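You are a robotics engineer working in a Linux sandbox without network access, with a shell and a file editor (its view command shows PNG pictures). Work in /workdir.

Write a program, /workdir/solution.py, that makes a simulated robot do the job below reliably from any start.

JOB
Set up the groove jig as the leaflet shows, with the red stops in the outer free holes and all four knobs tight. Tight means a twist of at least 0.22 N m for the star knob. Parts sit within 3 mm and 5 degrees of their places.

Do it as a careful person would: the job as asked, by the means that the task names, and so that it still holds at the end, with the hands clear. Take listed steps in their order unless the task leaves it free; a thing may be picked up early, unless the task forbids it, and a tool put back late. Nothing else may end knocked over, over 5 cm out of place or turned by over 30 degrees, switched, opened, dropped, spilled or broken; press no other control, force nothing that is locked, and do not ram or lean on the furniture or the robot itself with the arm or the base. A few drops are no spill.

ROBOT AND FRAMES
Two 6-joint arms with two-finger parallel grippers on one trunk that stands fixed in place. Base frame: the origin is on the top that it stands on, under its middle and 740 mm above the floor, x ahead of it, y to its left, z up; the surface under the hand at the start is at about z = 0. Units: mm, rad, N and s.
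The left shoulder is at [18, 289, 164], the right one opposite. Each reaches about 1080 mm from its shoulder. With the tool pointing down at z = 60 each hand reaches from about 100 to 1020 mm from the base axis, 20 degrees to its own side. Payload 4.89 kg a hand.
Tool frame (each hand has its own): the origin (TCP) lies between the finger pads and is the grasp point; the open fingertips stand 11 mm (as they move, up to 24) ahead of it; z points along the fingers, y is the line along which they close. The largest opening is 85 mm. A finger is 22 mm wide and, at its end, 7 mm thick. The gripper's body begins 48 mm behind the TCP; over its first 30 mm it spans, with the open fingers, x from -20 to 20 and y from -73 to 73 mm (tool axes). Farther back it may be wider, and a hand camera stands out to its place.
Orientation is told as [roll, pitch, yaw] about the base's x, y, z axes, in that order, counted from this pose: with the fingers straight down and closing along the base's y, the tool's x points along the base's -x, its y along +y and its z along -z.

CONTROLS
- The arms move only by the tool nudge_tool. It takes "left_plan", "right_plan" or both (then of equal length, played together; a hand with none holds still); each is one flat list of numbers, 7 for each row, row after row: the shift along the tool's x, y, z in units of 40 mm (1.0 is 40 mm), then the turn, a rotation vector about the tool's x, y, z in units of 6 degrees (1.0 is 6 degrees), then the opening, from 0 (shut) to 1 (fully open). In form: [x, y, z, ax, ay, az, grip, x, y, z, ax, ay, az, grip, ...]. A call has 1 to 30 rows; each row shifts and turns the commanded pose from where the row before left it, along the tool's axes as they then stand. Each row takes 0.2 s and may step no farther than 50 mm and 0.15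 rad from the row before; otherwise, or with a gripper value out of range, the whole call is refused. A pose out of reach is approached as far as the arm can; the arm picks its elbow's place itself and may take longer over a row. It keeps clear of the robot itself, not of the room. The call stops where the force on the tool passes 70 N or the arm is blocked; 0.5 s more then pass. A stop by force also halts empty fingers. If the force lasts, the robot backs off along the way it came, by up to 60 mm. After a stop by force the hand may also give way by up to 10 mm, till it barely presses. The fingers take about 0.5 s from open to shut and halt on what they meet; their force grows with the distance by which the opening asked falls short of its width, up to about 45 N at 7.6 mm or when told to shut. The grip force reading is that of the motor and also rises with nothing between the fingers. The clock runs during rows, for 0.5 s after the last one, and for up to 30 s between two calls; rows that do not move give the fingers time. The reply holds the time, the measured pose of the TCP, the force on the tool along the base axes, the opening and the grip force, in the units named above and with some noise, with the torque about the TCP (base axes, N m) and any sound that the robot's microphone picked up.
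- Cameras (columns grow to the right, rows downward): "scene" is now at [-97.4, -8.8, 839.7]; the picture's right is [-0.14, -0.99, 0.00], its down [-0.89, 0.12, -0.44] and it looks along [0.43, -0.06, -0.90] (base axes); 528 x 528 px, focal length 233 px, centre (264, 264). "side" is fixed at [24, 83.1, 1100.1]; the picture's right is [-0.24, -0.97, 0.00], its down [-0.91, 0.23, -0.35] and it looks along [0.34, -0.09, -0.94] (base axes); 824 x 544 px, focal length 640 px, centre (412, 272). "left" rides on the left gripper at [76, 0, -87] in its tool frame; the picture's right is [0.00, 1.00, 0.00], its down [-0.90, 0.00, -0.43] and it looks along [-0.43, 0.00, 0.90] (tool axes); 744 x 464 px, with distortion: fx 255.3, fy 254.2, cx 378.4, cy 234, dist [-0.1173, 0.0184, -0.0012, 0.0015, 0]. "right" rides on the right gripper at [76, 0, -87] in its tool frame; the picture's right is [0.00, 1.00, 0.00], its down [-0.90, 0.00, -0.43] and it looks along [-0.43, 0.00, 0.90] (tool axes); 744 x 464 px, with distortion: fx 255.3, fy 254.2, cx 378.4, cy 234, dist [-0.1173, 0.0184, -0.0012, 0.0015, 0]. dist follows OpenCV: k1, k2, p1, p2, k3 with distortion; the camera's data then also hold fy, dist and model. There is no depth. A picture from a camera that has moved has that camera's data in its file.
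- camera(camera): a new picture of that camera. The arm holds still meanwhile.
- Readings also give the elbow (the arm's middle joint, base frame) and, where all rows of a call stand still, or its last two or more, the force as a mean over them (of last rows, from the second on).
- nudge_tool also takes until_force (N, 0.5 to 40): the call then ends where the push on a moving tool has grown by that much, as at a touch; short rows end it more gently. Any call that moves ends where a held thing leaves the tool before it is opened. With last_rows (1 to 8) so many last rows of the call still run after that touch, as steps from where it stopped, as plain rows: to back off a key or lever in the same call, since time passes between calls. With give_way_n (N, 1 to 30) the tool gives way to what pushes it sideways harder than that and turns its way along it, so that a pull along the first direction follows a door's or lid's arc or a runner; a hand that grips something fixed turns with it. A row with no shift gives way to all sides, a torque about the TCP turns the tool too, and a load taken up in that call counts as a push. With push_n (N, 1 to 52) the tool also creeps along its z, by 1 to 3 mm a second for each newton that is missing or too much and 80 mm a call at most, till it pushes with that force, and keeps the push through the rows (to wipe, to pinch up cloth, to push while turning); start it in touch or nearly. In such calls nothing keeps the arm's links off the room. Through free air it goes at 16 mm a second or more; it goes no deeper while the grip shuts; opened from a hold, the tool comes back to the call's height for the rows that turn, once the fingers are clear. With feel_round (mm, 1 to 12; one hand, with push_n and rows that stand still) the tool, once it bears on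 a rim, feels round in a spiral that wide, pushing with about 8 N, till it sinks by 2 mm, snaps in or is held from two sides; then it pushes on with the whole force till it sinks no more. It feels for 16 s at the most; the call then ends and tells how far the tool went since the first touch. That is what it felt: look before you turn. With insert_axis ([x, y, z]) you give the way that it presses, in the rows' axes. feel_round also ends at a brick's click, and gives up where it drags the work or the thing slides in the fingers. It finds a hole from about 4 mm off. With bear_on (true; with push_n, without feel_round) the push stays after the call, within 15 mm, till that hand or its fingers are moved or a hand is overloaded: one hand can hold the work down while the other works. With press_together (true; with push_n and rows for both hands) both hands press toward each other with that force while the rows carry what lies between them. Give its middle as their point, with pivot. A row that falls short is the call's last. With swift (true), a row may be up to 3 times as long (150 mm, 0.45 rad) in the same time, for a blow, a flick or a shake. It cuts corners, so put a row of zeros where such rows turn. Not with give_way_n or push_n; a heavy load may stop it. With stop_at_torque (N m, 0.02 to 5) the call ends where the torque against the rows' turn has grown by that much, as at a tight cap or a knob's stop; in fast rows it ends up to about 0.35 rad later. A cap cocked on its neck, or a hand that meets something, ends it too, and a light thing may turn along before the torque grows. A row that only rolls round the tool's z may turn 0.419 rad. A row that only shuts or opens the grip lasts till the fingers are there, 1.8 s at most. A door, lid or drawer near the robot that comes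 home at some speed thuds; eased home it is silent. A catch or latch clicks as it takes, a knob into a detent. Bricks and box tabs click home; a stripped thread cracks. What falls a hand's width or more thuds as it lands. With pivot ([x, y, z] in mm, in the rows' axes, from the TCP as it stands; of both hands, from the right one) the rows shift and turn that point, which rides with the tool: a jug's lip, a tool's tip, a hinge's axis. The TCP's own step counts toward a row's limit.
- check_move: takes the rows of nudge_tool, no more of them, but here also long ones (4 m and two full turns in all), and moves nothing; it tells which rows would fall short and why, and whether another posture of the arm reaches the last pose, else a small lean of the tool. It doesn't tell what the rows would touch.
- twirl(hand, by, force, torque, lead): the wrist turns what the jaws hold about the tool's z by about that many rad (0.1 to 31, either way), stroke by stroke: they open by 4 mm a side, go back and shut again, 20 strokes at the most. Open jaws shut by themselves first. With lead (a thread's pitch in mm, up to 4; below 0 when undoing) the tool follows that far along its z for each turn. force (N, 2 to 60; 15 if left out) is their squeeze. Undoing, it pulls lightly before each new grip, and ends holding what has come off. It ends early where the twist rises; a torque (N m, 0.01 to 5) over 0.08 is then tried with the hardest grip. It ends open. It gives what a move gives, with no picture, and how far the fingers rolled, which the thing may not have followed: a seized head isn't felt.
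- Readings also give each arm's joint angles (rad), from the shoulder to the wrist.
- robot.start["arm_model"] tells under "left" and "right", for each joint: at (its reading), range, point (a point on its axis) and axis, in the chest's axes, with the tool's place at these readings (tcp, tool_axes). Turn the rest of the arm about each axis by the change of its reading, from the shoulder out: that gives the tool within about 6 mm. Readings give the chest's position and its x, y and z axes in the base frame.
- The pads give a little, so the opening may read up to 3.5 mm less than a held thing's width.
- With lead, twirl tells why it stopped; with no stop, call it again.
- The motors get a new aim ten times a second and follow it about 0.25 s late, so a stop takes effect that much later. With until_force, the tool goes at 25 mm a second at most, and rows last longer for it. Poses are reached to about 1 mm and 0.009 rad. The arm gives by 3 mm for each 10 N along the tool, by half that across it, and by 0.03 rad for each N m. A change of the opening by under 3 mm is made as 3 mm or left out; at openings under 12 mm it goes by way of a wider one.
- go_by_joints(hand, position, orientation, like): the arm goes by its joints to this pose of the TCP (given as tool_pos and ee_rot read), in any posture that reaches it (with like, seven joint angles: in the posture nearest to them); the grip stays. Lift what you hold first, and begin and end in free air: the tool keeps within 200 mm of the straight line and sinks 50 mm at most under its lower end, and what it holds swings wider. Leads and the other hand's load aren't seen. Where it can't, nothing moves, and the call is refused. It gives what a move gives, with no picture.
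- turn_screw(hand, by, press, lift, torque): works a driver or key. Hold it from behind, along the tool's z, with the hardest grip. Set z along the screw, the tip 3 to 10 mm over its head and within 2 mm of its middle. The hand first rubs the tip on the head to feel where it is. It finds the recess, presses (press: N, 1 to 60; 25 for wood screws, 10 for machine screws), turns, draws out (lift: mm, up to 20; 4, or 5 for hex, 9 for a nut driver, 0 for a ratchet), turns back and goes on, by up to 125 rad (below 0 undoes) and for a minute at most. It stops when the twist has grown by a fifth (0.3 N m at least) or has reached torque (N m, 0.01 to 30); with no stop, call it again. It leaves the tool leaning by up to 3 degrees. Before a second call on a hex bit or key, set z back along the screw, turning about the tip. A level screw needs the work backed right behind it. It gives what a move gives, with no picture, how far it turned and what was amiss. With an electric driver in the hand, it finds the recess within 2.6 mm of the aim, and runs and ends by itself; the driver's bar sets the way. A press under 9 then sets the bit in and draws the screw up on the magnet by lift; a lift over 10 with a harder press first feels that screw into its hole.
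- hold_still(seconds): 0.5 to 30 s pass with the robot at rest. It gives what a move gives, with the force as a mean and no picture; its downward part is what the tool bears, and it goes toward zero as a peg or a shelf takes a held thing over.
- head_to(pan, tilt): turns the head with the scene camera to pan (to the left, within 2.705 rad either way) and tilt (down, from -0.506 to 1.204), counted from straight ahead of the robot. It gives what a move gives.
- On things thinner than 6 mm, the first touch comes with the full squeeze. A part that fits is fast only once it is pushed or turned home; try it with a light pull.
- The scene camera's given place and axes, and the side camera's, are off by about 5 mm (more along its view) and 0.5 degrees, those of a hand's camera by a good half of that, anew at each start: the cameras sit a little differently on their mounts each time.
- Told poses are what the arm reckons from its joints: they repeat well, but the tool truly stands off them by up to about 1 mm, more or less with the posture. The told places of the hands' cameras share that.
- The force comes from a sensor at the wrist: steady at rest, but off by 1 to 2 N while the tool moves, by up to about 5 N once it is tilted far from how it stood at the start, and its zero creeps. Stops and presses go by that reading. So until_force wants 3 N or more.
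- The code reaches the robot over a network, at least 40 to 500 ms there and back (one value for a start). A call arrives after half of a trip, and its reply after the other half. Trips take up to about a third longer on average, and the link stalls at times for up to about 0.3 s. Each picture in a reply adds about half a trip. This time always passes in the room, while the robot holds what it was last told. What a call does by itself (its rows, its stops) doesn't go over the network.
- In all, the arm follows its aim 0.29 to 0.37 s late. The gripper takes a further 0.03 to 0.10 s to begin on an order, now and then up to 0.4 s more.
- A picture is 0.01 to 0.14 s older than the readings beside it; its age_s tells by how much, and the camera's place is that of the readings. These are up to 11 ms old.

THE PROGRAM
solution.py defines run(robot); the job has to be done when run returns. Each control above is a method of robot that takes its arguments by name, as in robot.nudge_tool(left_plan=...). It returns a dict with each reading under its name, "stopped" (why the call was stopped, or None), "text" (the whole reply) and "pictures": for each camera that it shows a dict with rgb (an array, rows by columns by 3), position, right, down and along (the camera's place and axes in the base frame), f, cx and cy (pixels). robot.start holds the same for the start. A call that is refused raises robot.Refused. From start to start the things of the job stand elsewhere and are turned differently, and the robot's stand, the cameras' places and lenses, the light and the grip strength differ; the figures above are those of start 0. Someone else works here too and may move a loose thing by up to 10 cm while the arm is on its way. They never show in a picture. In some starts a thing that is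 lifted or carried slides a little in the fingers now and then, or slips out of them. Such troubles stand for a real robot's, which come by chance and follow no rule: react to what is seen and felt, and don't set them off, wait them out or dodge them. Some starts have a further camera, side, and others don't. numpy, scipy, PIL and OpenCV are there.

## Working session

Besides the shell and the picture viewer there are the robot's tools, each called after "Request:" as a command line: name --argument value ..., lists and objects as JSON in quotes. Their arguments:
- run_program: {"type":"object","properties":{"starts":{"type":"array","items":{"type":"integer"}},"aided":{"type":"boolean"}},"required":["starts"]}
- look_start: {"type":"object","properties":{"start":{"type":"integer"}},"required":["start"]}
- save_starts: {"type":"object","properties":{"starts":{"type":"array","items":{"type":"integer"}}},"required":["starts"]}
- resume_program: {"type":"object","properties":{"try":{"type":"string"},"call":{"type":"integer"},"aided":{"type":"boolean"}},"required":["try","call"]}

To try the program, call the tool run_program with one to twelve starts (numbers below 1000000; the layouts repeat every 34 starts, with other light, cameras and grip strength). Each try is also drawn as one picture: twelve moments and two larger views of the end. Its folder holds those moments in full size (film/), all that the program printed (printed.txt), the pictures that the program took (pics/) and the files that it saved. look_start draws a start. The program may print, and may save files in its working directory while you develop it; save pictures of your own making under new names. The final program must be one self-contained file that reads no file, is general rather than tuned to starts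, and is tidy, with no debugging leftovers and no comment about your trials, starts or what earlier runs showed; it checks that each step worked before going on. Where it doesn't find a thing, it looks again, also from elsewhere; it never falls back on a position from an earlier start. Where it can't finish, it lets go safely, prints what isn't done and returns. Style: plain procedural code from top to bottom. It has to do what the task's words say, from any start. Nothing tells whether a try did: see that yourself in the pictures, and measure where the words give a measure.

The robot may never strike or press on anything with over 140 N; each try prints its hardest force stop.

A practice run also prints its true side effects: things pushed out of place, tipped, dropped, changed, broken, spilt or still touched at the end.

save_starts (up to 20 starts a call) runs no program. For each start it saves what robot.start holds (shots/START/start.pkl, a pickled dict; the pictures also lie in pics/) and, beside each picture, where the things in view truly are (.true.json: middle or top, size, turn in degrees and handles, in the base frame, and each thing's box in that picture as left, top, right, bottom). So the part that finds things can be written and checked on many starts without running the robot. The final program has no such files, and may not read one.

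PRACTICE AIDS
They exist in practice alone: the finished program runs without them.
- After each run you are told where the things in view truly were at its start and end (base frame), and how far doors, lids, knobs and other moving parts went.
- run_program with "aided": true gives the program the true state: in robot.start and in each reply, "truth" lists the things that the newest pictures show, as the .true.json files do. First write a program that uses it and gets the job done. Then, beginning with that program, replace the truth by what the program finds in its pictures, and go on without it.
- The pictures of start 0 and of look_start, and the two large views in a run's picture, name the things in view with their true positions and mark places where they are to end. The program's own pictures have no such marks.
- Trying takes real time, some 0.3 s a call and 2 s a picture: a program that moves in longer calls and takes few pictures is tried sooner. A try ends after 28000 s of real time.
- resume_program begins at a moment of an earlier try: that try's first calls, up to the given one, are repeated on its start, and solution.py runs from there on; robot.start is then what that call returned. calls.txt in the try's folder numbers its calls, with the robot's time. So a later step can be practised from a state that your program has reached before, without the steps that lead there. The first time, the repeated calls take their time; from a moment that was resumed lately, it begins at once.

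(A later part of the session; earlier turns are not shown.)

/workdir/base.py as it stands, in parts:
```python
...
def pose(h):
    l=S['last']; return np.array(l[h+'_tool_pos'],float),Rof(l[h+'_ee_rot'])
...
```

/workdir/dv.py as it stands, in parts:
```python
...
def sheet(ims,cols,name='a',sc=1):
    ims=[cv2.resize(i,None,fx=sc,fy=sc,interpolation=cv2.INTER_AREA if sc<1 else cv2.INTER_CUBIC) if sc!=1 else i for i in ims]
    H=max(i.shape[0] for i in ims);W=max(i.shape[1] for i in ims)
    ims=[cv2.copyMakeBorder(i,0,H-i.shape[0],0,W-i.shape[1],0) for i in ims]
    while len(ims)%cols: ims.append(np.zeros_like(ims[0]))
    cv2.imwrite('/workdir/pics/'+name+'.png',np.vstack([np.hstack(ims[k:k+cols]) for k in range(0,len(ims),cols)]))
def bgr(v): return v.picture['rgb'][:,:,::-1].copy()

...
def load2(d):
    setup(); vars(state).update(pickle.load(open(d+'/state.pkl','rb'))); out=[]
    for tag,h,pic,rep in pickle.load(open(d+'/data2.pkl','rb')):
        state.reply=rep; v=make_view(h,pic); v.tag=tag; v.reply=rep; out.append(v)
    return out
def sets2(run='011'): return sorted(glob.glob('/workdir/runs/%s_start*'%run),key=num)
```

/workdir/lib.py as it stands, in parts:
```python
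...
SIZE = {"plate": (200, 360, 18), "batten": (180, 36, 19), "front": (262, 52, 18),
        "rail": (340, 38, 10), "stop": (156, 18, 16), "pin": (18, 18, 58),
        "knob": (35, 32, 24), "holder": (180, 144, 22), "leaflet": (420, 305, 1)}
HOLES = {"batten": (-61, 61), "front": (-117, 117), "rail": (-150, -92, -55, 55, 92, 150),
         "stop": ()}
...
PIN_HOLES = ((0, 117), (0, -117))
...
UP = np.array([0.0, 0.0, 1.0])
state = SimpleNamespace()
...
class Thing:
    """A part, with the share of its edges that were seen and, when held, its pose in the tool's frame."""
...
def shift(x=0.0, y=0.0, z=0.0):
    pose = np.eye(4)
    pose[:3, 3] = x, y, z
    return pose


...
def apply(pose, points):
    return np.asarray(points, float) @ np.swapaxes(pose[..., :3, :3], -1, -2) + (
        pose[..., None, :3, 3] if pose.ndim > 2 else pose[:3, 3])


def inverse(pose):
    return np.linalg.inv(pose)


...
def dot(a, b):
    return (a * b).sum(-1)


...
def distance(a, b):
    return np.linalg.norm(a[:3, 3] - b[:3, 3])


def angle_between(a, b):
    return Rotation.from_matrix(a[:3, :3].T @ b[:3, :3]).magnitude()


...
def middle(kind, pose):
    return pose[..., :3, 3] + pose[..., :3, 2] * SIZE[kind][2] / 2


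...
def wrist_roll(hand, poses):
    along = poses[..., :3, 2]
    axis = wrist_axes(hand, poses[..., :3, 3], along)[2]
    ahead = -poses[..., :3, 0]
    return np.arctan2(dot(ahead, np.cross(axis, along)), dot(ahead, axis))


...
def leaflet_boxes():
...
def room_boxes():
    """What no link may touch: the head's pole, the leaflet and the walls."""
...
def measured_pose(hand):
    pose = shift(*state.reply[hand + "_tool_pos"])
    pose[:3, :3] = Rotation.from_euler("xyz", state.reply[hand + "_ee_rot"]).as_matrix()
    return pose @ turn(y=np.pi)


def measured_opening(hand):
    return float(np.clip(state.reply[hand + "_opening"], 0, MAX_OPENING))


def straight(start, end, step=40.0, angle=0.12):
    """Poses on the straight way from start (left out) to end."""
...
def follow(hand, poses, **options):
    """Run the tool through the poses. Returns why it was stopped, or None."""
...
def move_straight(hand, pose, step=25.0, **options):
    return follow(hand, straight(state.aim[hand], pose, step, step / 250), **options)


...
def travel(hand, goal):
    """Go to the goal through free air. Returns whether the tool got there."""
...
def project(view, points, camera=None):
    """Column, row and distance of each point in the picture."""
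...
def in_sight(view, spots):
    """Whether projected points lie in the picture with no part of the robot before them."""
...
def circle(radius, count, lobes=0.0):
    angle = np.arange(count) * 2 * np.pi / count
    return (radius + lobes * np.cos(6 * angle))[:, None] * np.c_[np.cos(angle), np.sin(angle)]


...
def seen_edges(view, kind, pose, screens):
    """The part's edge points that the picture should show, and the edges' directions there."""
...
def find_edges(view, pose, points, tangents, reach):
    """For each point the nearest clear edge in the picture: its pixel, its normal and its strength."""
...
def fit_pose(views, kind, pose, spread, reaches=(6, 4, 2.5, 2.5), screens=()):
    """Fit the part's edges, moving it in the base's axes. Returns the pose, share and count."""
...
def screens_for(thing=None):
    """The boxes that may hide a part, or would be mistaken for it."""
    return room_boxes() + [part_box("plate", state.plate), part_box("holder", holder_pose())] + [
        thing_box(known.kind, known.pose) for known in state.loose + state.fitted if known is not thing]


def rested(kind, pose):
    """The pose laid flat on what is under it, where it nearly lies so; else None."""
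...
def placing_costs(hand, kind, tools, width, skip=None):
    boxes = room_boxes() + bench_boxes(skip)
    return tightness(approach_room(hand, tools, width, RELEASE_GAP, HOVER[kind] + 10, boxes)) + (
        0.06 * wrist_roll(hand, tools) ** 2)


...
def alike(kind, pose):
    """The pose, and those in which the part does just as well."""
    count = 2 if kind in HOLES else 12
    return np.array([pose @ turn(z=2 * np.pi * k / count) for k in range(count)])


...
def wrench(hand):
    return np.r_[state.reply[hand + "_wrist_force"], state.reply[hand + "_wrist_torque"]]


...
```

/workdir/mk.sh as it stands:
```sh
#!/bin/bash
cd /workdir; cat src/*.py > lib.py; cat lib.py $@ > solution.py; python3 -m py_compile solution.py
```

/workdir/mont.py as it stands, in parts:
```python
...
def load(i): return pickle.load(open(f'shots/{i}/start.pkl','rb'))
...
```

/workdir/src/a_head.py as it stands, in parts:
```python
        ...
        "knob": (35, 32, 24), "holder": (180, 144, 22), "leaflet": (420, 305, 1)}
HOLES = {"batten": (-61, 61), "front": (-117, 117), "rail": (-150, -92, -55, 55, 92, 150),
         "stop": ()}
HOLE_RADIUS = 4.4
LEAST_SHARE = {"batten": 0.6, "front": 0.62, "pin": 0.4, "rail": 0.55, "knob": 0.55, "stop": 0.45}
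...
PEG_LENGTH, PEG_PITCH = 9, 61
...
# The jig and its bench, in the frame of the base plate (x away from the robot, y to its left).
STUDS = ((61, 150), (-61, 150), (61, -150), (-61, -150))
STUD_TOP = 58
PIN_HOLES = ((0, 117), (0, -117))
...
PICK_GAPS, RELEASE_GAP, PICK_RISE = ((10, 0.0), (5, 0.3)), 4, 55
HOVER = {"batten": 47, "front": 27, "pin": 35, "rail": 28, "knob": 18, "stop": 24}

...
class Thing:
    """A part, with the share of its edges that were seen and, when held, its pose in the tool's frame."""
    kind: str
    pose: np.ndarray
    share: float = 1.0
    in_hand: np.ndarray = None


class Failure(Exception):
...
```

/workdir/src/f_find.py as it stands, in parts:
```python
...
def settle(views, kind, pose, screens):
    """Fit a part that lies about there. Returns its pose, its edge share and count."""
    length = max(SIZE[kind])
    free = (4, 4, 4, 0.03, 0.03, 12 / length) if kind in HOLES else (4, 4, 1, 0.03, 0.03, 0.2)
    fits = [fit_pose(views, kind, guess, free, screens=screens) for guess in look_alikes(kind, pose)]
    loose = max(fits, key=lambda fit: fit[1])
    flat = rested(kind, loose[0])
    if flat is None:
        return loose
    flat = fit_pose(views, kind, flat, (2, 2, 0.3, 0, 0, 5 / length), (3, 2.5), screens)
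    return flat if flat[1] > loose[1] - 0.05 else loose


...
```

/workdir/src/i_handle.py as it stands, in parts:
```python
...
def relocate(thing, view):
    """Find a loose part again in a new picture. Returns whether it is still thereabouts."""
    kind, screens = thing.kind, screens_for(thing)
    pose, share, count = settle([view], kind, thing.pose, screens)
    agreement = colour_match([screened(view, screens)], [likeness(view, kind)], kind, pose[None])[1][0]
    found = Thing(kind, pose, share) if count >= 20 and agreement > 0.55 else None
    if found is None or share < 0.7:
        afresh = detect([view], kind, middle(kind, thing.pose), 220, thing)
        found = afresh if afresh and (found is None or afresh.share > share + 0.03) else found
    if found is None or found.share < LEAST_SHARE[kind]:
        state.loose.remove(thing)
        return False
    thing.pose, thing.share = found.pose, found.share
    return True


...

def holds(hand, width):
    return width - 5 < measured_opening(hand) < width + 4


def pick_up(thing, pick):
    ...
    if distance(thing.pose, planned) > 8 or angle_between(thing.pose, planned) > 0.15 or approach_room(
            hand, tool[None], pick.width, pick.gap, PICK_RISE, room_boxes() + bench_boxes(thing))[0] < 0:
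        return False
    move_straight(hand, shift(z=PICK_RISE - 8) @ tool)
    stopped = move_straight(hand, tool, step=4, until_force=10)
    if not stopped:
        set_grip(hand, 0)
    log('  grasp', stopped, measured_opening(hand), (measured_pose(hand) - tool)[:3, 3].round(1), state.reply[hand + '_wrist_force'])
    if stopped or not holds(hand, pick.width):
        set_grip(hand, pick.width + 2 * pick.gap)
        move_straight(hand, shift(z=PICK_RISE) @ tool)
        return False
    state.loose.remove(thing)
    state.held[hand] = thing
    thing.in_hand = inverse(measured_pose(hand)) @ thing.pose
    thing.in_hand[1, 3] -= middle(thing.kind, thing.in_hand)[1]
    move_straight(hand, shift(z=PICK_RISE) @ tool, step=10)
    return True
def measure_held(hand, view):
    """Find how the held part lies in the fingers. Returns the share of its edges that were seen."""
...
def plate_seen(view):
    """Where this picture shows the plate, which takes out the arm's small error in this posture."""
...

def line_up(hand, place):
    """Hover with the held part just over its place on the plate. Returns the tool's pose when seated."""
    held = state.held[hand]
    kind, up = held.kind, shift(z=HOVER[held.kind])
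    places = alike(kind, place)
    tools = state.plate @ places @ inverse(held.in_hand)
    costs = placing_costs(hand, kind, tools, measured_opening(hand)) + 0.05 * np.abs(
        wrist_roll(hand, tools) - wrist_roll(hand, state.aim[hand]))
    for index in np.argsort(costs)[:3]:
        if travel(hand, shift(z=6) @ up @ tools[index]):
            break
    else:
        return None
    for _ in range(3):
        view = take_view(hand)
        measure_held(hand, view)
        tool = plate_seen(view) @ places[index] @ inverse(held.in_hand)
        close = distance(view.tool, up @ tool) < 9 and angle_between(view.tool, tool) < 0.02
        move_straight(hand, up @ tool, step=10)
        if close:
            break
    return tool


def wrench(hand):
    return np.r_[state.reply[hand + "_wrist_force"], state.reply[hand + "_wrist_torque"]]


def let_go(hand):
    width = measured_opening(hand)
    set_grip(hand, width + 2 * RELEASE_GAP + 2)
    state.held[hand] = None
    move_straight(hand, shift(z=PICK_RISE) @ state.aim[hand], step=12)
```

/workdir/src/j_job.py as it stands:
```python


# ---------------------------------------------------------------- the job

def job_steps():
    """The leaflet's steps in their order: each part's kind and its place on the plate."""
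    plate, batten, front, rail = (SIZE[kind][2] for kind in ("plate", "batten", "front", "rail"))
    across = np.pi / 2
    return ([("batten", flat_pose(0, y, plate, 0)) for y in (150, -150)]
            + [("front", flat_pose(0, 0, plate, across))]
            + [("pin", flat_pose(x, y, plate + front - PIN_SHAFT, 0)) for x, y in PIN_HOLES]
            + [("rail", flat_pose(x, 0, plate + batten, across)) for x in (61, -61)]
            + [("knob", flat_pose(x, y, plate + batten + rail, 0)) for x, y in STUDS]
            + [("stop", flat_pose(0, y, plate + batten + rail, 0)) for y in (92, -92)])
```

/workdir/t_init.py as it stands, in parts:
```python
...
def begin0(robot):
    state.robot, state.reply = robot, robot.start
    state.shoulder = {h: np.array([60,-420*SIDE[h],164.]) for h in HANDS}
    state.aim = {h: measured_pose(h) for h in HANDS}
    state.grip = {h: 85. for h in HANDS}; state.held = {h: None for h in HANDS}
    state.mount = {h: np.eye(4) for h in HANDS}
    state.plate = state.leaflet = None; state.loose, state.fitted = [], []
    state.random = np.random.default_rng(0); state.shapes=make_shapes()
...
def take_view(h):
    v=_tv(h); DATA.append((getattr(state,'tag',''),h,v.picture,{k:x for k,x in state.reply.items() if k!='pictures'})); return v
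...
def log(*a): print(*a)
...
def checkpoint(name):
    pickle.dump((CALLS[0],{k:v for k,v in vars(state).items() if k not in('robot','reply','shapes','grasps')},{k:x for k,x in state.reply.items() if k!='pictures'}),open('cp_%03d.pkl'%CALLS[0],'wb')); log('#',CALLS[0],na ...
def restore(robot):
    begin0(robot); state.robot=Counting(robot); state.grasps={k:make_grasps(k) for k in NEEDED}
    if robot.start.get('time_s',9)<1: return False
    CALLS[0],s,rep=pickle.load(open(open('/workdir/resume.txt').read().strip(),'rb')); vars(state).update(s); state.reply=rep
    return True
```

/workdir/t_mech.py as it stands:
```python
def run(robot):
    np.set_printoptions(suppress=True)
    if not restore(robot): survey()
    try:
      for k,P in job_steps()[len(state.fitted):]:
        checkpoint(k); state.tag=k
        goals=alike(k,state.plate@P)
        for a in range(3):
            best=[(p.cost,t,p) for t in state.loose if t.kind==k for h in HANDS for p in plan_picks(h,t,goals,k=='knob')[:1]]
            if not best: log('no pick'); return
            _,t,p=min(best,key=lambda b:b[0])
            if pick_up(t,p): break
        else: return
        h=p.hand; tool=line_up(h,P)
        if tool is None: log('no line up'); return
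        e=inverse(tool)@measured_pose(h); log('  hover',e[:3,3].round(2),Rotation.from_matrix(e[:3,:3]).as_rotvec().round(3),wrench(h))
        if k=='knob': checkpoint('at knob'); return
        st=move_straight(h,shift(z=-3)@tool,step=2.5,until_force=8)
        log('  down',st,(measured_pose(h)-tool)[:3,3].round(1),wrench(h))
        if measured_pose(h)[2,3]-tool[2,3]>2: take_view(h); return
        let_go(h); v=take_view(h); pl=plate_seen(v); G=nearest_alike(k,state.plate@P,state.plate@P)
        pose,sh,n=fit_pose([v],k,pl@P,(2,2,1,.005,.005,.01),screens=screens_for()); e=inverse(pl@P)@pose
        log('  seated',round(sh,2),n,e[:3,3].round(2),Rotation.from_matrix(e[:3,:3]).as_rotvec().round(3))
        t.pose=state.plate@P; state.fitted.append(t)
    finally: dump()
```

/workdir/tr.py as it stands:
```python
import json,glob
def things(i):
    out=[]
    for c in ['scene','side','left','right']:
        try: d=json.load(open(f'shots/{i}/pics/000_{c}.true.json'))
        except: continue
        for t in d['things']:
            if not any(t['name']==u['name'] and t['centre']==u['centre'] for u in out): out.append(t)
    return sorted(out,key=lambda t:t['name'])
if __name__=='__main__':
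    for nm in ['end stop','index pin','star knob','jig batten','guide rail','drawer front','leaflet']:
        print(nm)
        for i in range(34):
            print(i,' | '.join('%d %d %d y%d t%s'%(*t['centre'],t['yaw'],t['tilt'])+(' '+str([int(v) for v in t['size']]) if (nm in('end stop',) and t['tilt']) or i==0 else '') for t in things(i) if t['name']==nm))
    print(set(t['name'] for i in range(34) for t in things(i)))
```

Request:
run_program --starts '[59,64]'

```text
start 59: the program crashed; ended at 76 s after 53 calls; force stops 0; side effects: none; picture: runs/012_start59/film.png
truly, at the start (base frame, mm): drawer front middle [452.0, 439.0, 9.0], turned -1.0 degrees; jig batten middle [233.0, -48.0, 10.0], turned 7.0 degrees; guide rail middle [234.0, 281.0, 5.0], turned 178.0 degrees; end stop middle [546.0, -236.0, 26.0], turned -90.0 degrees; index pin middle [362.0, -478.0, 29.0], turned 48.0 degrees; jig batten middle [314.0, -313.0, 10.0], turned 85.0 degrees; guide rail middle [445.0, 343.0, 5.0], turned 180.0 degrees; end stop middle [546.0, -286.0, 26.0], turned -90.0 degrees; index pin middle [499.0, -175.0, 29.0], turned 73.0 degrees; star knob middle [438.0, -412.0, 12.0], turned 0.0 degrees; star knob middle [387.0, -399.0, 12.0], turned -87.0 degrees; star knob middle [145.0, -245.0, 12.0], turned -86.0 degrees; star knob middle [544.0, -425.0, 12.0], turned -70.0 degrees; leaflet middle [630.0, 20.0, 133.0], turned -90.0 degrees
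truly, at the end (base frame, mm): drawer front middle [452.0, 439.0, 9.0], turned -1.0 degrees; jig batten middle [233.0, -48.0, 10.0], turned 7.0 degrees; guide rail middle [234.0, 281.0, 5.0], turned 178.0 degrees; end stop middle [546.0, -236.0, 26.0], turned -90.0 degrees; index pin middle [362.0, -478.0, 29.0], turned 48.0 degrees; jig batten middle [314.0, -313.0, 10.0], turned 85.0 degrees; guide rail middle [445.0, 343.0, 5.0], turned 180.0 degrees; end stop middle [546.0, -286.0, 26.0], turned -90.0 degrees; index pin middle [499.0, -175.0, 29.0], turned 73.0 degrees; star knob middle [438.0, -412.0, 12.0], turned 0.0 degrees; star knob middle [387.0, -399.0, 12.0], turned -87.0 degrees; star knob middle [145.0, -245.0, 12.0], turned -86.0 degrees; star knob middle [544.0, -425.0, 12.0], turned -70.0 degrees; leaflet middle [630.0, 20.0, 133.0], turned -90.0 degrees
Traceback (most recent call last):
  File "solution.py", line 1452, in run
    checkpoint(k); state.tag=k
    ~~~~~~~~~~^^^
  File "solution.py", line 1441, in checkpoint
    pickle.dump((CALLS[0],{k:v for k,v in vars(state).items() if k not in('robot','reply','shapes','grasps')},{k:x for k,x in state.reply.items() if k!='pictures'}),open('cp_%03d.pkl'%CALLS[0],'wb')); log('#',CALLS[0],name,'t=%.0f'%state.reply['time_s'])
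    ~~~~~~~~~~~^^^^^^^^^^^^^^^^^^^^^^^^^^^^^^^^^^^^^^^^^^^^^^^^^^^^^^^^^^^^^^^^^^^^^^^^^^^^^^^^^^^^^^^^^^^^^^^^^^^^^^^^^^^^^^^^^^^^^^^^^^^^^^^^^^^^^^^^^^^^^^^^^^^^^^^^^^^^^^^^^^^^^^^^^^^^^^^^^^^^^^^^
_pickle.PicklingError: Can't pickle <class '<run_path>.Thing'>: import of module '<run_path>' failed

During handling of the above exception, another exception occurred:

Traceback (most recent call last):
  File "solution.py", line 1471, in run
    finally: dump()
             ~~~~^^
  File "solution.py", line 1429, in dump
    pickle.dump({k:v for k,v in vars(state).items() if k not in('robot','reply','shapes','grasps')},open('state.pkl','wb'))
    ~~~~~~~~~~~^^^^^^^^^^^^^^^^^^^^^^^^^^^^^^^^^^^^^^^^^^^^^^^^^^^^^^^^^^^^^^^^^^^^^^^^^^^^^^^^^^^^^^^^^^^^^^^^^^^^^^^^^^^^
_pickle.PicklingError: Can't pickle <class '<run_path>.Thing'>: import of module '<run_path>' failed

start 64: the program crashed; ended at 68 s after 53 calls; force stops 0; side effects: none; picture: runs/012_start64/film.png
truly, at the start (base frame, mm): drawer front middle [492.0, 513.0, 9.0], turned -34.0 degrees; jig batten middle [218.0, -77.0, 10.0], turned 26.0 degrees; guide rail middle [293.0, 256.0, 5.0], turned -4.0 degrees; end stop middle [546.0, -236.0, 26.0], turned -90.0 degrees; index pin middle [341.0, -387.0, 29.0], turned 68.0 degrees; jig batten middle [311.0, -280.0, 10.0], turned -63.0 degrees; guide rail middle [423.0, 334.0, 5.0], turned -2.0 degrees; end stop middle [546.0, -286.0, 26.0], turned -90.0 degrees; index pin middle [387.0, -372.0, 29.0], turned -46.0 degrees; star knob middle [415.0, -440.0, 12.0], turned -10.0 degrees; star knob middle [321.0, -492.0, 12.0], turned -13.0 degrees; star knob middle [560.0, -424.0, 12.0], turned -179.0 degrees; star knob middle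 [265.0, -412.0, 12.0], turned 69.0 degrees; leaflet middle [597.0, 49.0, 133.0], turned -88.0 degrees
truly, at the end (base frame, mm): drawer front middle [492.0, 513.0, 9.0], turned -34.0 degrees; jig batten middle [218.0, -77.0, 10.0], turned 26.0 degrees; guide rail middle [293.0, 256.0, 5.0], turned -4.0 degrees; end stop middle [546.0, -236.0, 26.0], turned -90.0 degrees; index pin middle [341.0, -387.0, 29.0], turned 68.0 degrees; jig batten middle [311.0, -280.0, 10.0], turned -63.0 degrees; guide rail middle [423.0, 334.0, 5.0], turned -2.0 degrees; end stop middle [546.0, -286.0, 26.0], turned -90.0 degrees; index pin middle [387.0, -372.0, 29.0], turned -46.0 degrees; star knob middle [415.0, -440.0, 12.0], turned -10.0 degrees; star knob middle [321.0, -492.0, 12.0], turned -13.0 degrees; star knob middle [560.0, -424.0, 12.0], turned -179.0 degrees; star knob middle [265.0, -412.0, 12.0], turned 69.0 degrees; leaflet middle [597.0, 49.0, 133.0], turned -88.0 degrees
Traceback (most recent call last):
  File "solution.py", line 1452, in run
    checkpoint(k); state.tag=k
    ~~~~~~~~~~^^^
  File "solution.py", line 1441, in checkpoint
    pickle.dump((CALLS[0],{k:v for k,v in vars(state).items() if k not in('robot','reply','shapes','grasps')},{k:x for k,x in state.reply.items() if k!='pictures'}),open('cp_%03d.pkl'%CALLS[0],'wb')); log('#',CALLS[0],name,'t=%.0f'%state.reply['time_s'])
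    ~~~~~~~~~~~^^^^^^^^^^^^^^^^^^^^^^^^^^^^^^^^^^^^^^^^^^^^^^^^^^^^^^^^^^^^^^^^^^^^^^^^^^^^^^^^^^^^^^^^^^^^^^^^^^^^^^^^^^^^^^^^^^^^^^^^^^^^^^^^^^^^^^^^^^^^^^^^^^^^^^^^^^^^^^^^^^^^^^^^^^^^^^^^^^^^^^^^
_pickle.PicklingError: Can't pickle <class '<run_path>.Thing'>: import of module '<run_path>' failed

During handling of the above exception, another exception occurred:

Traceback (most recent call last):
  File "solution.py", line 1471, in run
    finally: dump()
             ~~~~^^
  File "solution.py", line 1429, in dump
    pickle.dump({k:v for k,v in vars(state).items() if k not in('robot','reply','shapes','grasps')},open('state.pkl','wb'))
    ~~~~~~~~~~~^^^^^^^^^^^^^^^^^^^^^^^^^^^^^^^^^^^^^^^^^^^^^^^^^^^^^^^^^^^^^^^^^^^^^^^^^^^^^^^^^^^^^^^^^^^^^^^^^^^^^^^^^^^^
_pickle.PicklingError: Can't pickle <class '<run_path>.Thing'>: import of module '<run_path>' failed
```

```bash
cd /workdir && wc -l src/*.py && grep -h '^def ' src/*.py | sort | uniq -d; python3 - <<'E'
s=open('/workdir/t_init.py').read()
s=s.replace("{k:v for k,v in vars(state).items() if k not in('robot','reply','shapes','grasps')}","frozen()")
s=s.replace("vars(state).update(s); state.reply=rep","thaw(s); state.reply=rep")
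s+='''
def frozen():
    s={k:v for k,v in vars(state).items() if k not in('robot','reply','shapes','grasps')}
    s['loose']=[vars(t) for t in state.loose]; s['fitted']=[vars(t) for t in state.fitted]; s['held']={h:t and vars(t) for h,t in state.held.items()}
    return s
def thaw(s):
    vars(state).update(s); state.loose=[Thing(**t) for t in s['loose']]; state.fitted=[Thing(**t) for t in s['fitted']]; state.held={h:t and Thing(**t) for h,t in s['held'].items()}
'''
open('/workdir/t_init.py','w').write(s)
s=open('/workdir/dv.py').read()
s=s.replace("vars(state).update(pickle.load(open(d+'/state.pkl','rb'))); out=[]","thaw(pickle.load(open(d+'/state.pkl','rb'))); out=[]")
s+='''
def thaw(s):
    T=lambda t: Thing(**(t if isinstance(t,dict) else vars(t)))
    vars(state).update(s); state.loose=[T(t) for t in s['loose']]; state.fitted=[T(t) for t in s['fitted']]; state.held={h:t and T(t) for h,t in s['held'].items()}
lib.log=print
'''
open('/workdir/dv.py','w').write(s)
E
./mk.sh t_init.py t_mech.py
```

```text
   65 src/a_head.py
  273 src/b_geom.py
  175 src/c_move.py
  133 src/d_cam.py
  155 src/e_fit.py
  263 src/f_find.py
   95 src/g_survey.py
   99 src/h_grasp.py
  140 src/i_handle.py
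   14 src/j_job.py
 1412 total
```

Request:
run_program --starts '[59]'

```text
start 59: the program ran to its end; ended at 114 s after 67 calls; force stops 0; side effects: jig batten is still touched; picture: runs/013_start59/film.png
truly, at the start (base frame, mm): drawer front middle [452.0, 439.0, 9.0], turned -1.0 degrees; jig batten middle [233.0, -48.0, 10.0], turned 7.0 degrees; guide rail middle [234.0, 281.0, 5.0], turned 178.0 degrees; end stop middle [546.0, -236.0, 26.0], turned -90.0 degrees; index pin middle [362.0, -478.0, 29.0], turned 48.0 degrees; jig batten middle [314.0, -313.0, 10.0], turned 85.0 degrees; guide rail middle [445.0, 343.0, 5.0], turned 180.0 degrees; end stop middle [546.0, -286.0, 26.0], turned -90.0 degrees; index pin middle [499.0, -175.0, 29.0], turned 73.0 degrees; star knob middle [438.0, -412.0, 12.0], turned 0.0 degrees; star knob middle [387.0, -399.0, 12.0], turned -87.0 degrees; star knob middle [145.0, -245.0, 12.0], turned -86.0 degrees; star knob middle [544.0, -425.0, 12.0], turned -70.0 degrees; leaflet middle [630.0, 20.0, 133.0], turned -90.0 degrees
truly, at the end (base frame, mm): drawer front middle [452.0, 439.0, 9.0], turned -1.0 degrees; jig batten middle [397.0, 174.0, 65.0], turned 90.0 degrees; guide rail middle [234.0, 281.0, 5.0], turned 178.0 degrees; end stop middle [546.0, -236.0, 26.0], turned -90.0 degrees; index pin middle [362.0, -478.0, 29.0], turned 48.0 degrees; jig batten middle [314.0, -313.0, 10.0], turned 85.0 degrees; guide rail middle [445.0, 343.0, 5.0], turned 180.0 degrees; end stop middle [546.0, -286.0, 26.0], turned -90.0 degrees; index pin middle [499.0, -175.0, 29.0], turned 73.0 degrees; star knob middle [438.0, -412.0, 12.0], turned 0.0 degrees; star knob middle [387.0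, -399.0, 12.0], turned -87.0 degrees; star knob middle [145.0, -245.0, 12.0], turned -86.0 degrees; star knob middle [544.0, -425.0, 12.0], turned -70.0 degrees; leaflet middle [630.0, 20.0, 133.0], turned -90.0 degrees
# 53 batten t=76
pick batten left 0.86 [-1.  -0.2 -0.4] 0.01 tilt 0.01
  grasp None 36.1 [ 0.2 -0.2  0.9] [-0.1, -0.3, 0.3]
  held 0.86 0.86 [ 0.54 -0.53 -0.94] [ 0.001 -0.014 -0.   ]
  plate 0.78 63 [ 0.4  -0.35  0.22] 0.5
  hover [  0.43  -0.56 -46.68] [ 0.    -0.003  0.001] [ 0.1  -0.5  -0.2   0.05  0.04  0.01]
  down stopped in row 6 (left hand): the force on the tool changed by as much as was asked; the commanded pose now lies on the row's line, as far along as the tool got [ 0.1 -0.6 37.9] [ 0.2   0.2  -0.6  -0.03  0.04 -0.01]
```

```bash
cd /workdir && tail -4 runs/013_start59/calls.txt && cat > t_x.py <<'E'
def run(robot):
    np.set_printoptions(suppress=True)
    begin0(robot); h='left'; state.grip[h]=0; T=measured_pose(h); print(T[:3,3])
    move_straight(h,shift(z=-5)@T)
    for z in (7,8,9,10,11,12,13,14,16,18,22,30,40,46,47,48):
        st=follow(h,[shift(z=-z)@T]*3); M=measured_pose(h)
        print(z,st,(M-T)[:3,3].round(2),Rotation.from_matrix(M[:3,:3]@T[:3,:3].T).as_rotvec().round(4),wrench(h))
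        if abs(wrench(h)[2])>40: break
    print(state.reply['text'])
E
./mk.sh t_init.py t_x.py
```

```text
64 110.2 s camera
65 111.6 s nudge_tool
66 113.6 s nudge_tool
67 113.9 s camera
```

Request:
resume_program --try "runs/013_start59" --call 65

```text
start 59: the program ran to its end; ended at 136 s after 17 calls; force stops 0; side effects: jig batten is still touched; picture: runs/014_start59/film.png
truly, at the start (base frame, mm): drawer front middle [452.0, 439.0, 9.0], turned -1.0 degrees; jig batten middle [233.0, -48.0, 10.0], turned 7.0 degrees; guide rail middle [234.0, 281.0, 5.0], turned 178.0 degrees; end stop middle [546.0, -236.0, 26.0], turned -90.0 degrees; index pin middle [362.0, -478.0, 29.0], turned 48.0 degrees; jig batten middle [314.0, -313.0, 10.0], turned 85.0 degrees; guide rail middle [445.0, 343.0, 5.0], turned 180.0 degrees; end stop middle [546.0, -286.0, 26.0], turned -90.0 degrees; index pin middle [499.0, -175.0, 29.0], turned 73.0 degrees; star knob middle [438.0, -412.0, 12.0], turned 0.0 degrees; star knob middle [387.0, -399.0, 12.0], turned -87.0 degrees; star knob middle [145.0, -245.0, 12.0], turned -86.0 degrees; star knob middle [544.0, -425.0, 12.0], turned -70.0 degrees; leaflet middle [630.0, 20.0, 133.0], turned -90.0 degrees
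truly, at the end (base frame, mm): drawer front middle [452.0, 439.0, 9.0], turned -1.0 degrees; jig batten middle [397.0, 174.0, 28.0], turned 90.0 degrees; guide rail middle [234.0, 281.0, 5.0], turned 178.0 degrees; end stop middle [546.0, -236.0, 26.0], turned -90.0 degrees; index pin middle [362.0, -478.0, 29.0], turned 48.0 degrees; jig batten middle [314.0, -313.0, 10.0], turned 85.0 degrees; guide rail middle [445.0, 343.0, 5.0], turned 180.0 degrees; end stop middle [546.0, -286.0, 26.0], turned -90.0 degrees; index pin middle [499.0, -175.0, 29.0], turned 73.0 degrees; star knob middle [438.0, -412.0, 12.0], turned 0.0 degrees; star knob middle [387.0, -399.0, 12.0], turned -87.0 degrees; star knob middle [145.0, -245.0, 12.0], turned -86.0 degrees; star knob middle [544.0, -425.0, 12.0], turned -70.0 degrees; leaflet middle [630.0, 20.0, 133.0], turned -90.0 degrees
[397.6 174.5  90.5]
7 None [-0.2  0.1 -7.3] [ 0.    -0.001 -0.   ] [ 0.    0.2  -0.4  -0.04  0.01 -0.01]
8 None [-0.2  0.1 -7.6] [ 0.    -0.001 -0.   ] [ 0.    0.2  -0.4  -0.03  0.01  0.  ]
9 None [ 0.  -0.1 -8.8] [ 0.    -0.001 -0.   ] [-0.1   0.1  -0.8  -0.03  0.01 -0.02]
10 None [-0.1 -0.1 -9.2] [ 0.    -0.005  0.   ] [-1.4  -0.2   1.5   0.03 -0.13 -0.01]
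11 None [-0.3 -0.1 -9.4] [ 0.    -0.007  0.001] [-1.8  -0.1   2.6   0.03 -0.16 -0.01]
12 None [-0.4 -0.1 -9.6] [ 0.   -0.01  0.  ] [-3.1   0.2   4.9   0.03 -0.28  0.  ]
13 None [ -0.5  -0.2 -10. ] [ 0.001 -0.014  0.001] [-3.4   0.1   7.    0.06 -0.28  0.02]
14 None [ -0.4  -0.3 -13.6] [ 0.    -0.001  0.001] [-0.1  -0.6  -0.5   0.05  0.05  0.  ]
16 None [ -0.2   0.  -15.6] [ 0.    -0.001  0.001] [ 0.6  -0.3  -0.6   0.02  0.1   0.  ]
18 None [ -0.5  -0.1 -18. ] [ 0.    -0.001  0.001] [ 0.   -0.4  -0.2   0.03  0.03 -0.01]
22 None [ -0.6  -0.4 -21.4] [ 0.    -0.001  0.001] [-0.1  -0.2  -0.2   0.02  0.05  0.01]
30 None [ -0.7  -0.3 -29.9] [ 0.    -0.001  0.001] [-0.3  -0.2  -0.3   0.   -0.04  0.  ]
40 None [ -0.5  -0.3 -39.6] [ 0.    -0.001  0.001] [-0.7  -0.1  -0.2   0.   -0.03  0.01]
46 None [ -0.6  -0.4 -45.6] [ 0.    -0.001  0.001] [ 0.4  -0.7  -0.2   0.07  0.08 -0.01]
47 None [ -0.6  -0.5 -46.1] [ 0.    -0.007  0.   ] [-0.5  -0.4   1.8   0.01 -0.13 -0.02]
48 None [ -0.6  -0.5 -46.2] [-0.001 -0.009  0.   ] [-0.8   0.3   2.6  -0.07 -0.25 -0.01]
time_s: 136.3
left_tool_pos: [397.0, 174.0, 44.3]
left_ee_rot: [-0.003, 0.003, 0.003]
left_wrist_force: [-0.8, 0.3, 2.6]
left_mean force: [-1.0, 0.11, 2.53]
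left_wrist_torque: [-0.07, -0.25, -0.01]
left_opening: 36.1
left_grip_force: 43.4
left_joint angles: [0.302, 0.103, 0.0, 2.34, 2.442, 1.567, 0.304]
left_elbow: [99.0, 400.0, 587.1]
right_tool_pos: [623.4, -350.6, 242.8]
right_ee_rot: [0.002, -0.003, 0.52]
right_wrist_force: [-0.3, 0.3, -0.3]
right_mean force: [-0.37, 0.35, -0.22]
right_wrist_torque: [-0.06, -0.06, -0.02]
right_opening: 85.1
right_grip_force: 0.0
right_joint angles: [-0.117, 0.169, 0.0, 1.655, 1.827, 1.567, -0.639]
right_elbow: [132.0, -421.0, 583.1]
left joints allow a turn about the tool's z of: [3.316, -2.618]
chest position: [0.1, 0.1, 163.9]
chest axes: [[1.0, 0.0, 0.0], [0.0, 1.0, 0.0], [0.0, 0.0, 1.0]]
head pan, tilt: [-0.019, 1.051]
```

```bash
cd /workdir
cat > c10.py <<'E'
from dv import *
np.set_printoptions(suppress=True)
V=load2('runs/013_start59'); t=state.held['left']; vp,vh=V[-3],V[-2]
def resid(v,kind,pose):
    p,tn=seen_edges(v,kind,pose,()); f,a,s=find_edges(v,pose,p,tn,2.5); sp=project(v,apply(pose,p))[:,:2]
    im=cv2.resize(bgr(v),None,fx=2,fy=2,interpolation=cv2.INTER_CUBIC); m=dot(f-sp,a)
    for q,d,n,w in zip(sp,m,a,s):
        q=q*2+.5; cv2.line(im,tuple((q*16).astype(int)),tuple(((q+n*d*20)*16).astype(int)),(0,0,255) if w>.5 else (255,0,0),1,cv2.LINE_AA,4); cv2.circle(im,tuple((q*16).astype(int)),20,(0,255,0),-1,cv2.LINE_AA,4)
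    return im[:,400:1100]
flat=rested('batten',t.pose); flat=fit_pose([vp],'batten',flat,(2,2,.3,0,0,.02),(3,2.5))
print(flat[1],t.pose[:3,2],t.pose[:3,3],flat[0][:3,3])
sheet([resid(vp,'batten',flat[0]),resid(vh,'batten',vh.tool@t.in_hand)],2)
E
python3 c10.py
```

```text
0.79761904 [-0.00137157  0.00993493  0.99994971] [233.63331282 -47.65242055  -0.3458035 ] [233.61324416 -47.74308354   0.00477237]
```

View /workdir/pics/a.png

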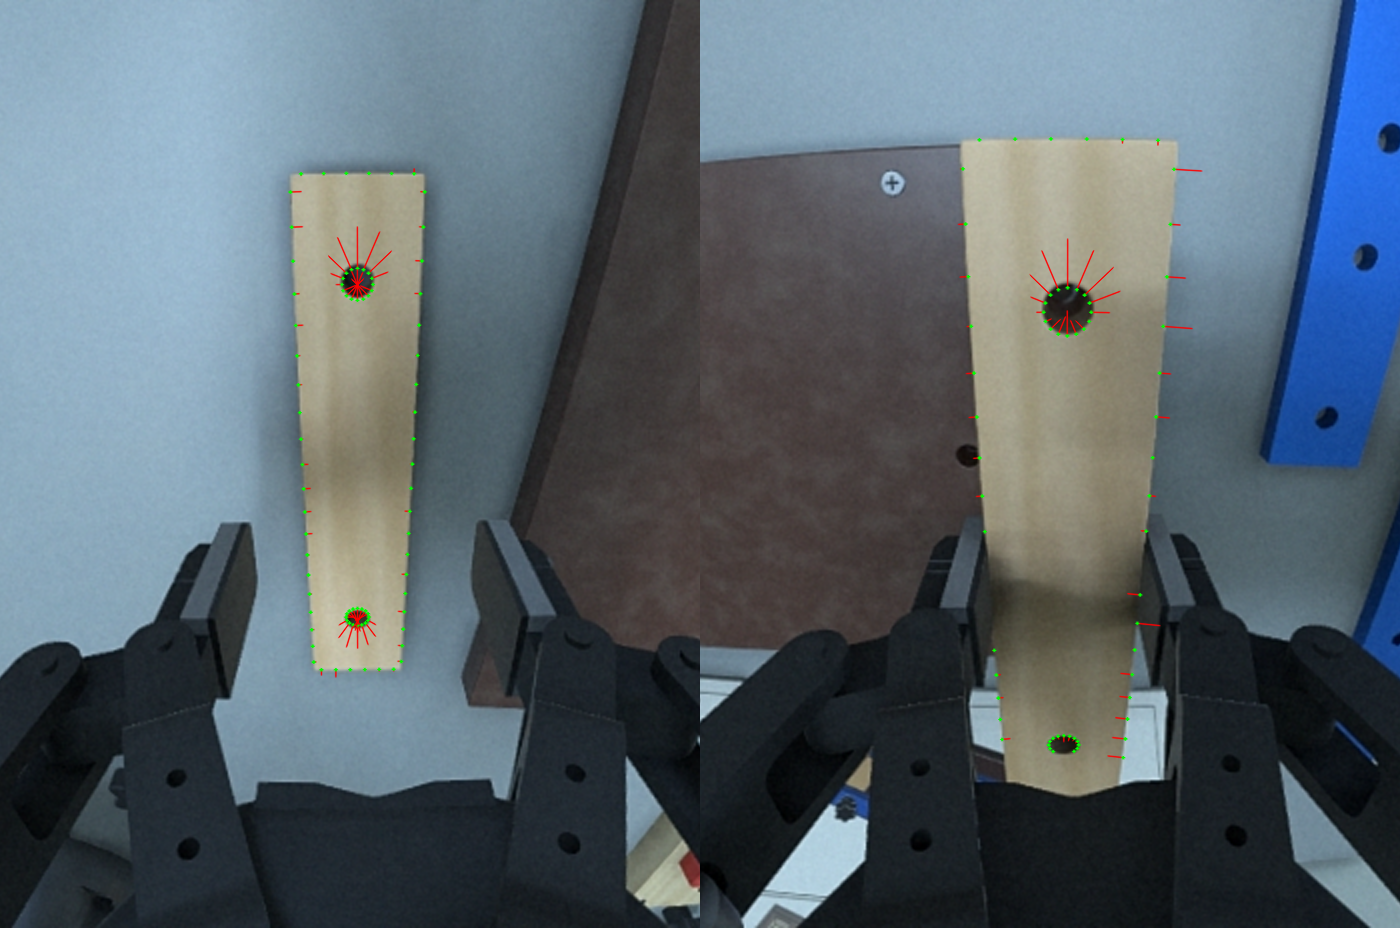

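```bash
cd /workdir && cat > c11.py <<'E'
from dv import *
np.set_printoptions(suppress=True)
R={}
def hole(v,pose,x,y,z):
    out=np.c_[circle(1,24),np.zeros(24)]; c=np.array([x,y,4.4])
    for reach in (4,2.5,2):
        P=lambda c:(c[0],c[1],z)+c[2]*out
        f,a,s=find_edges(v,pose,P(c),np.cross(UP,out),reach)
        c=least_squares(lambda c:s*dot(project(v,apply(pose,P(c)))[:,:2]-f,a),c,loss='soft_l1',f_scale=.3).x
    return c
def side(v,kind,pose):
    L,W,H=SIZE[kind]; p,t=seen_edges(v,kind,pose,room_boxes()); f,a,s=find_edges(v,pose,p,t,2.5); sp=project(v,apply(pose,p))[:,:2]
    for ax,nm in ((0,'L'),(1,'W')):
        m=(np.abs(np.abs(p[:,ax])-SIZE[kind][ax]/2)<.01)&(p[:,2]==H)&(s>.8)
        o=np.zeros_like(p); o[:,ax]=np.sign(p[:,ax]); g=dot(project(v,apply(pose,p+o))[:,:2]-sp,a)
        if m.sum()>3: R.setdefault((kind,nm),[]).append(np.median((dot(f-sp,a)/g)[m]))
for d in sets2()+sets2('013'):
    V=load2(d)
    for t in [t for t in state.loose if t.kind in HOLES and t.share]+[Thing('plate',state.plate)]:
        for v in V:
            if project(v,middle(t.kind,t.pose))[2]>330: continue
            P,sh,n=fit_pose([v],t.kind,t.pose,(2,2,.3,0,0,.01),screens=screens_for(t) if t.kind!='plate' else leaflet_boxes())
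            if sh<.7 or n<40: continue
            side(v,t.kind,P)
            for x,y in (PIN_HOLES if t.kind=='plate' else [(x,0) for x in HOLES[t.kind]]):
                q=np.array([(x,y,SIZE[t.kind][2])]); s=project(v,apply(P,q))
                if in_sight(v,s)[0] and s[0,2]<280 and 30<s[0,0]<710 and s[0,1]>20:
                    c=hole(v,P,x,y,SIZE[t.kind][2]); R.setdefault((t.kind,abs(x+y)),[]).append([abs(c[0 if x else 1]),c[2]])
for k in sorted(R,key=str): print(k,len(R[k]),np.median(R[k],0).round(2),np.std(R[k],0).round(2))
E
python3 c11.py; python3 -c "
import tr
print({t['name']:t['size'] for t in tr.things(25)}); print([t['size'] for t in tr.things(25) if 'knob' in t['name']])"
```

```text
('batten', 'L') 75 -0.07 0.45
('batten', 'W') 77 -0.03 0.08
('batten', 61) 71 [61.97  4.31] [0.46 0.15]
('front', 'L') 2 -0.04 0.16
('front', 'W') 2 -0.0 0.01
('plate', 'L') 79 -0.03 0.16
('plate', 'W') 74 0.02 0.19
('plate', 117) 105 [117.14   4.24] [0.21 0.2 ]
('rail', 'L') 28 -0.18 0.26
('rail', 'W') 30 -0.02 0.17
('rail', 150) 5 [149.82   4.24] [0.23 0.11]
('rail', 55) 8 [55.18  4.14] [0.26 0.11]
('rail', 92) 6 [92.02  4.13] [0.27 0.14]
('stop', 'L') 19 -0.09 0.31
('stop', 'W') 19 -0.4 0.69
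{'drawer front': [262.0, 52.0, 18.0], 'end stop': [18.0, 156.0, 25.0], 'guide rail': [340.0, 38.0, 10.0], 'index pin': [18.0, 18.0, 58.0], 'jig batten': [36.0, 180.0, 19.0], 'leaflet': [420.0, 193.0, 265.0], 'star knob': [36.0, 33.0, 24.0]}
[[36.0, 33.0, 24.0], [36.0, 33.0, 24.0], [36.0, 33.0, 24.0], [36.0, 33.0, 24.0]]/workdir/c11.py:16: RuntimeWarning: divide by zero encountered in divide
  if m.sum()>3: R.setdefault((kind,nm),[]).append(np.median((dot(f-sp,a)/g)[m]))
```

```bash
cd /workdir
python3 - <<'E'
p='/workdir/src/a_head.py'; s=open(p).read()
s=s.replace('"batten": (-61, 61)','"batten": (-62, 62)').replace("HOLE_RADIUS = 4.4","HOLE_RADIUS = 4.3").replace("9, 61","9, 62")
s=s.replace("STUDS = ((61, 150), (-61, 150), (61, -150), (-61, -150))","STUDS = ((62, 150), (-62, 150), (62, -150), (-62, -150))").replace("STUD_TOP = 58","STUD_TOP = 57")
s=s.replace('''HOVER = {"batten": 47, "front": 27, "pin": 35, "rail": 28, "knob": 18, "stop": 24}''','''ENTRY = {"batten": 39, "front": 19, "pin": 28, "rail": 20, "knob": 10, "stop": 9}
HOVER = {kind: height + 7 for kind, height in ENTRY.items()}''')
open(p,'w').write(s)
p='/workdir/src/j_job.py'; s=open(p).read()
s=s.replace("for x in (61, -61)","for x in (PEG_PITCH, -PEG_PITCH)")
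open(p,'w').write(s)
p='/workdir/src/f_find.py'; s=open(p).read()
s=s.replace("return flat if flat[1] > loose[1] - 0.05 else loose","return flat if flat[1] > loose[1] - 0.12 else loose")
open(p,'w').write(s)
p='/workdir/src/i_handle.py'; s=open(p).read()
a=s.index('def line_up'); b=s.index('def wrench')
s=s[:a]+'''def carry_to(hand, place):
    """Carry the held part to above its place on the plate. Returns that place, turned as suits the arm."""
    held = state.held[hand]
    places = alike(held.kind, place)
    tools = state.plate @ places @ inverse(held.in_hand)
    costs = placing_costs(hand, held.kind, tools, measured_opening(hand)) + 0.05 * np.abs(
        wrist_roll(hand, tools) - wrist_roll(hand, state.aim[hand]))
    for index in np.argsort(costs)[:3]:
        if holds(hand) and travel(hand, shift(z=HOVER[held.kind] + 6) @ tools[index]):
            return places[index]
    return None


def line_up(hand, place):
    """Bring the held part just over its place by sight. Returns the tool's pose when it is seated."""
    held = state.held[hand]
    up = shift(z=HOVER[held.kind])
    for _ in range(3):
        view = take_view(hand)
        measure_held(hand, view)
        tool = plate_seen(view) @ place @ inverse(held.in_hand)
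        close = distance(view.tool, up @ tool) < 9 and angle_between(view.tool, tool) < 0.02
        move_straight(hand, up @ tool, step=10)
        if close:
            break
    return tool


def lower(hand, pose):
    """Go slowly down to the pose and rest there. Returns whether nothing holds the part up."""
    before = wrench(hand)
    stopped = follow(hand, [*straight(state.aim[hand], pose, 2.5, 0.01), pose, pose], until_force=25)
    push = wrench(hand) - before
    log('  lower', stopped and stopped[:20], (measured_pose(hand) - pose)[:3, 3].round(1), push.round(2))
    return not stopped and push[2] < 3.5 and np.linalg.norm(push[3:5]) < 0.22


def push_home(hand, tool):
    """Lower the held part through its entry down to its seat. Returns whether it got there."""
    kind = state.held[hand].kind
    if not lower(hand, shift(z=ENTRY[kind] - 5.5) @ tool):
        return False
    move_straight(hand, shift(z=4) @ tool, step=4, until_force=20)
    stopped = move_straight(hand, shift(z=-4) @ tool, step=1.5, until_force=8)
    log('  seat', stopped and stopped[:20], (measured_pose(hand) - tool)[:3, 3].round(1), wrench(hand))
    return measured_pose(hand)[2, 3] - tool[2, 3] < 2


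'''+s[b:]
s=s.replace('''def holds(hand, width):
    return width - 5 < measured_opening(hand) < width + 4''','''def holds(hand):
    width = state.held[hand].width
    return width - 5 < measured_opening(hand) < width + 4''')
s=s.replace('''    if stopped or not holds(hand, pick.width):
''','''    state.held[hand], thing.width = thing, pick.width
    if stopped or not holds(hand):
        state.held[hand] = None
''').replace("    state.loose.remove(thing)\n    state.held[hand] = thing\n","    state.loose.remove(thing)\n")
open(p,'w').write(s)
p='/workdir/src/a_head.py'; s=open(p).read()
s=s.replace("    in_hand: np.ndarray = None\n","    in_hand: np.ndarray = None\n    width: float = 0.0\n")
open(p,'w').write(s)
s=open('/workdir/t_mech.py').read()
a=s.index("        h=p.hand;"); b=s.index("        let_go(h)")
s=s[:a]+'''        h=p.hand; P=carry_to(h,P)
        if P is None: log('no line up'); return
        for a in range(3):
            tool=line_up(h,P)
            if k=='knob': checkpoint('at knob'); return
            if push_home(h,tool): break
            take_view(h); move_straight(h,shift(z=HOVER[k])@tool,step=5)
        else: return
'''+s[b:]
open('/workdir/t_mech.py','w').write(s)
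E
./mk.sh t_init.py t_mech.py; echo /workdir/runs/013_start59/cp_053.pkl > resume.txt
```

```text
(no output)
```

Request:
resume_program --try "runs/013_start59" --call 53

```text
start 59: the program ran to its end; ended at 170 s after 51 calls; force stops 0; side effects: drawer front is still touched; picture: runs/015_start59/film.png
truly, at the start (base frame, mm): drawer front middle [452.0, 439.0, 9.0], turned -1.0 degrees; jig batten middle [233.0, -48.0, 10.0], turned 7.0 degrees; guide rail middle [234.0, 281.0, 5.0], turned 178.0 degrees; end stop middle [546.0, -236.0, 26.0], turned -90.0 degrees; index pin middle [362.0, -478.0, 29.0], turned 48.0 degrees; jig batten middle [314.0, -313.0, 10.0], turned 85.0 degrees; guide rail middle [445.0, 343.0, 5.0], turned 180.0 degrees; end stop middle [546.0, -286.0, 26.0], turned -90.0 degrees; index pin middle [499.0, -175.0, 29.0], turned 73.0 degrees; star knob middle [438.0, -412.0, 12.0], turned 0.0 degrees; star knob middle [387.0, -399.0, 12.0], turned -87.0 degrees; star knob middle [145.0, -245.0, 12.0], turned -86.0 degrees; star knob middle [544.0, -425.0, 12.0], turned -70.0 degrees; leaflet middle [630.0, 20.0, 133.0], turned -90.0 degrees
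truly, at the end (base frame, mm): drawer front middle [394.0, 20.0, 57.0], turned 88.0 degrees; jig batten middle [397.0, 175.0, 28.0], turned 90.0 degrees; guide rail middle [234.0, 281.0, 5.0], turned 178.0 degrees; end stop middle [546.0, -236.0, 26.0], turned -90.0 degrees; index pin middle [362.0, -478.0, 29.0], turned 48.0 degrees; jig batten middle [397.0, -127.0, 28.0], turned 90.0 degrees; guide rail middle [445.0, 343.0, 5.0], turned 180.0 degrees; end stop middle [546.0, -286.0, 26.0], turned -90.0 degrees; index pin middle [499.0, -175.0, 29.0], turned 73.0 degrees; star knob middle [438.0, -412.0, 12.0], turned 0.0 degrees; star knob middle [387.0, -399.0, 12.0], turned -87.0 degrees; star knob middle [145.0, -245.0, 12.0], turned -86.0 degrees; star knob middle [544.0, -425.0, 12.0], turned -70.0 degrees; leaflet middle [630.0, 20.0, 133.0], turned -90.0 degrees
# 53 batten t=76
pick batten left 1.0 [-0.7 -0.6 -0.1] 0.0 tilt 0.0
  grasp None 36.1 [0.  0.5 0.7] [-0.1, 0.5, 1.9]
  held 0.91 0.91 [ 0.43 -0.48 -0.19] [ 0.    -0.002  0.001]
  plate 0.7 57 [ 0.43 -0.23  0.18] 0.6
  lower None [ 0.2 -0.4  0. ] [ 0.2  -0.7   0.    0.09  0.01  0.  ]
  seat stopped in row 6 (le [ 0.3 -0.4 -0.1] [ 0.   -0.2   0.2  -0.02 -0.01  0.  ]
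  plate 0.94 118 [ 0.34 -1.03  0.2 ] 0.9
  seated 0.81 68 [-0.51 -0.44  0.  ] [0. 0. 0.]
# 71 batten t=109
pick batten right 1.0 [-0.1  0.3  0.1] 0.0 tilt 0.0
  grasp None 36.1 [0.5 0.3 1.1] [-0.4, 0.1, 0.7]
  held 0.96 0.96 [ 0.56 -0.05 -0.5 ] [-0.    -0.009  0.002]
  plate 0.84 47 [0.2  0.04 0.13] -0.1
  lower None [ 0.6 -0.4  0.2] [ 0.    0.3  -0.5  -0.03  0.02  0.  ]
  seat stopped in row 6 (ri [0.7 0.2 0.4] [-2.7   0.1   4.8  -0.11  0.07  0.03]
  plate 0.85 92 [ 0.04 -0.27  0.13] -0.2
  seated 0.81 68 [0.77 0.3  0.15] [-0.    -0.    -0.002]
# 89 front t=139
pick front left 1.0 [-0.7  0.1 -0.8] 0.011 tilt 0.0
  grasp None 51.9 [-0.2 -0.7 -0.4] [0.4, -1.0, 0.6]
no line up
```

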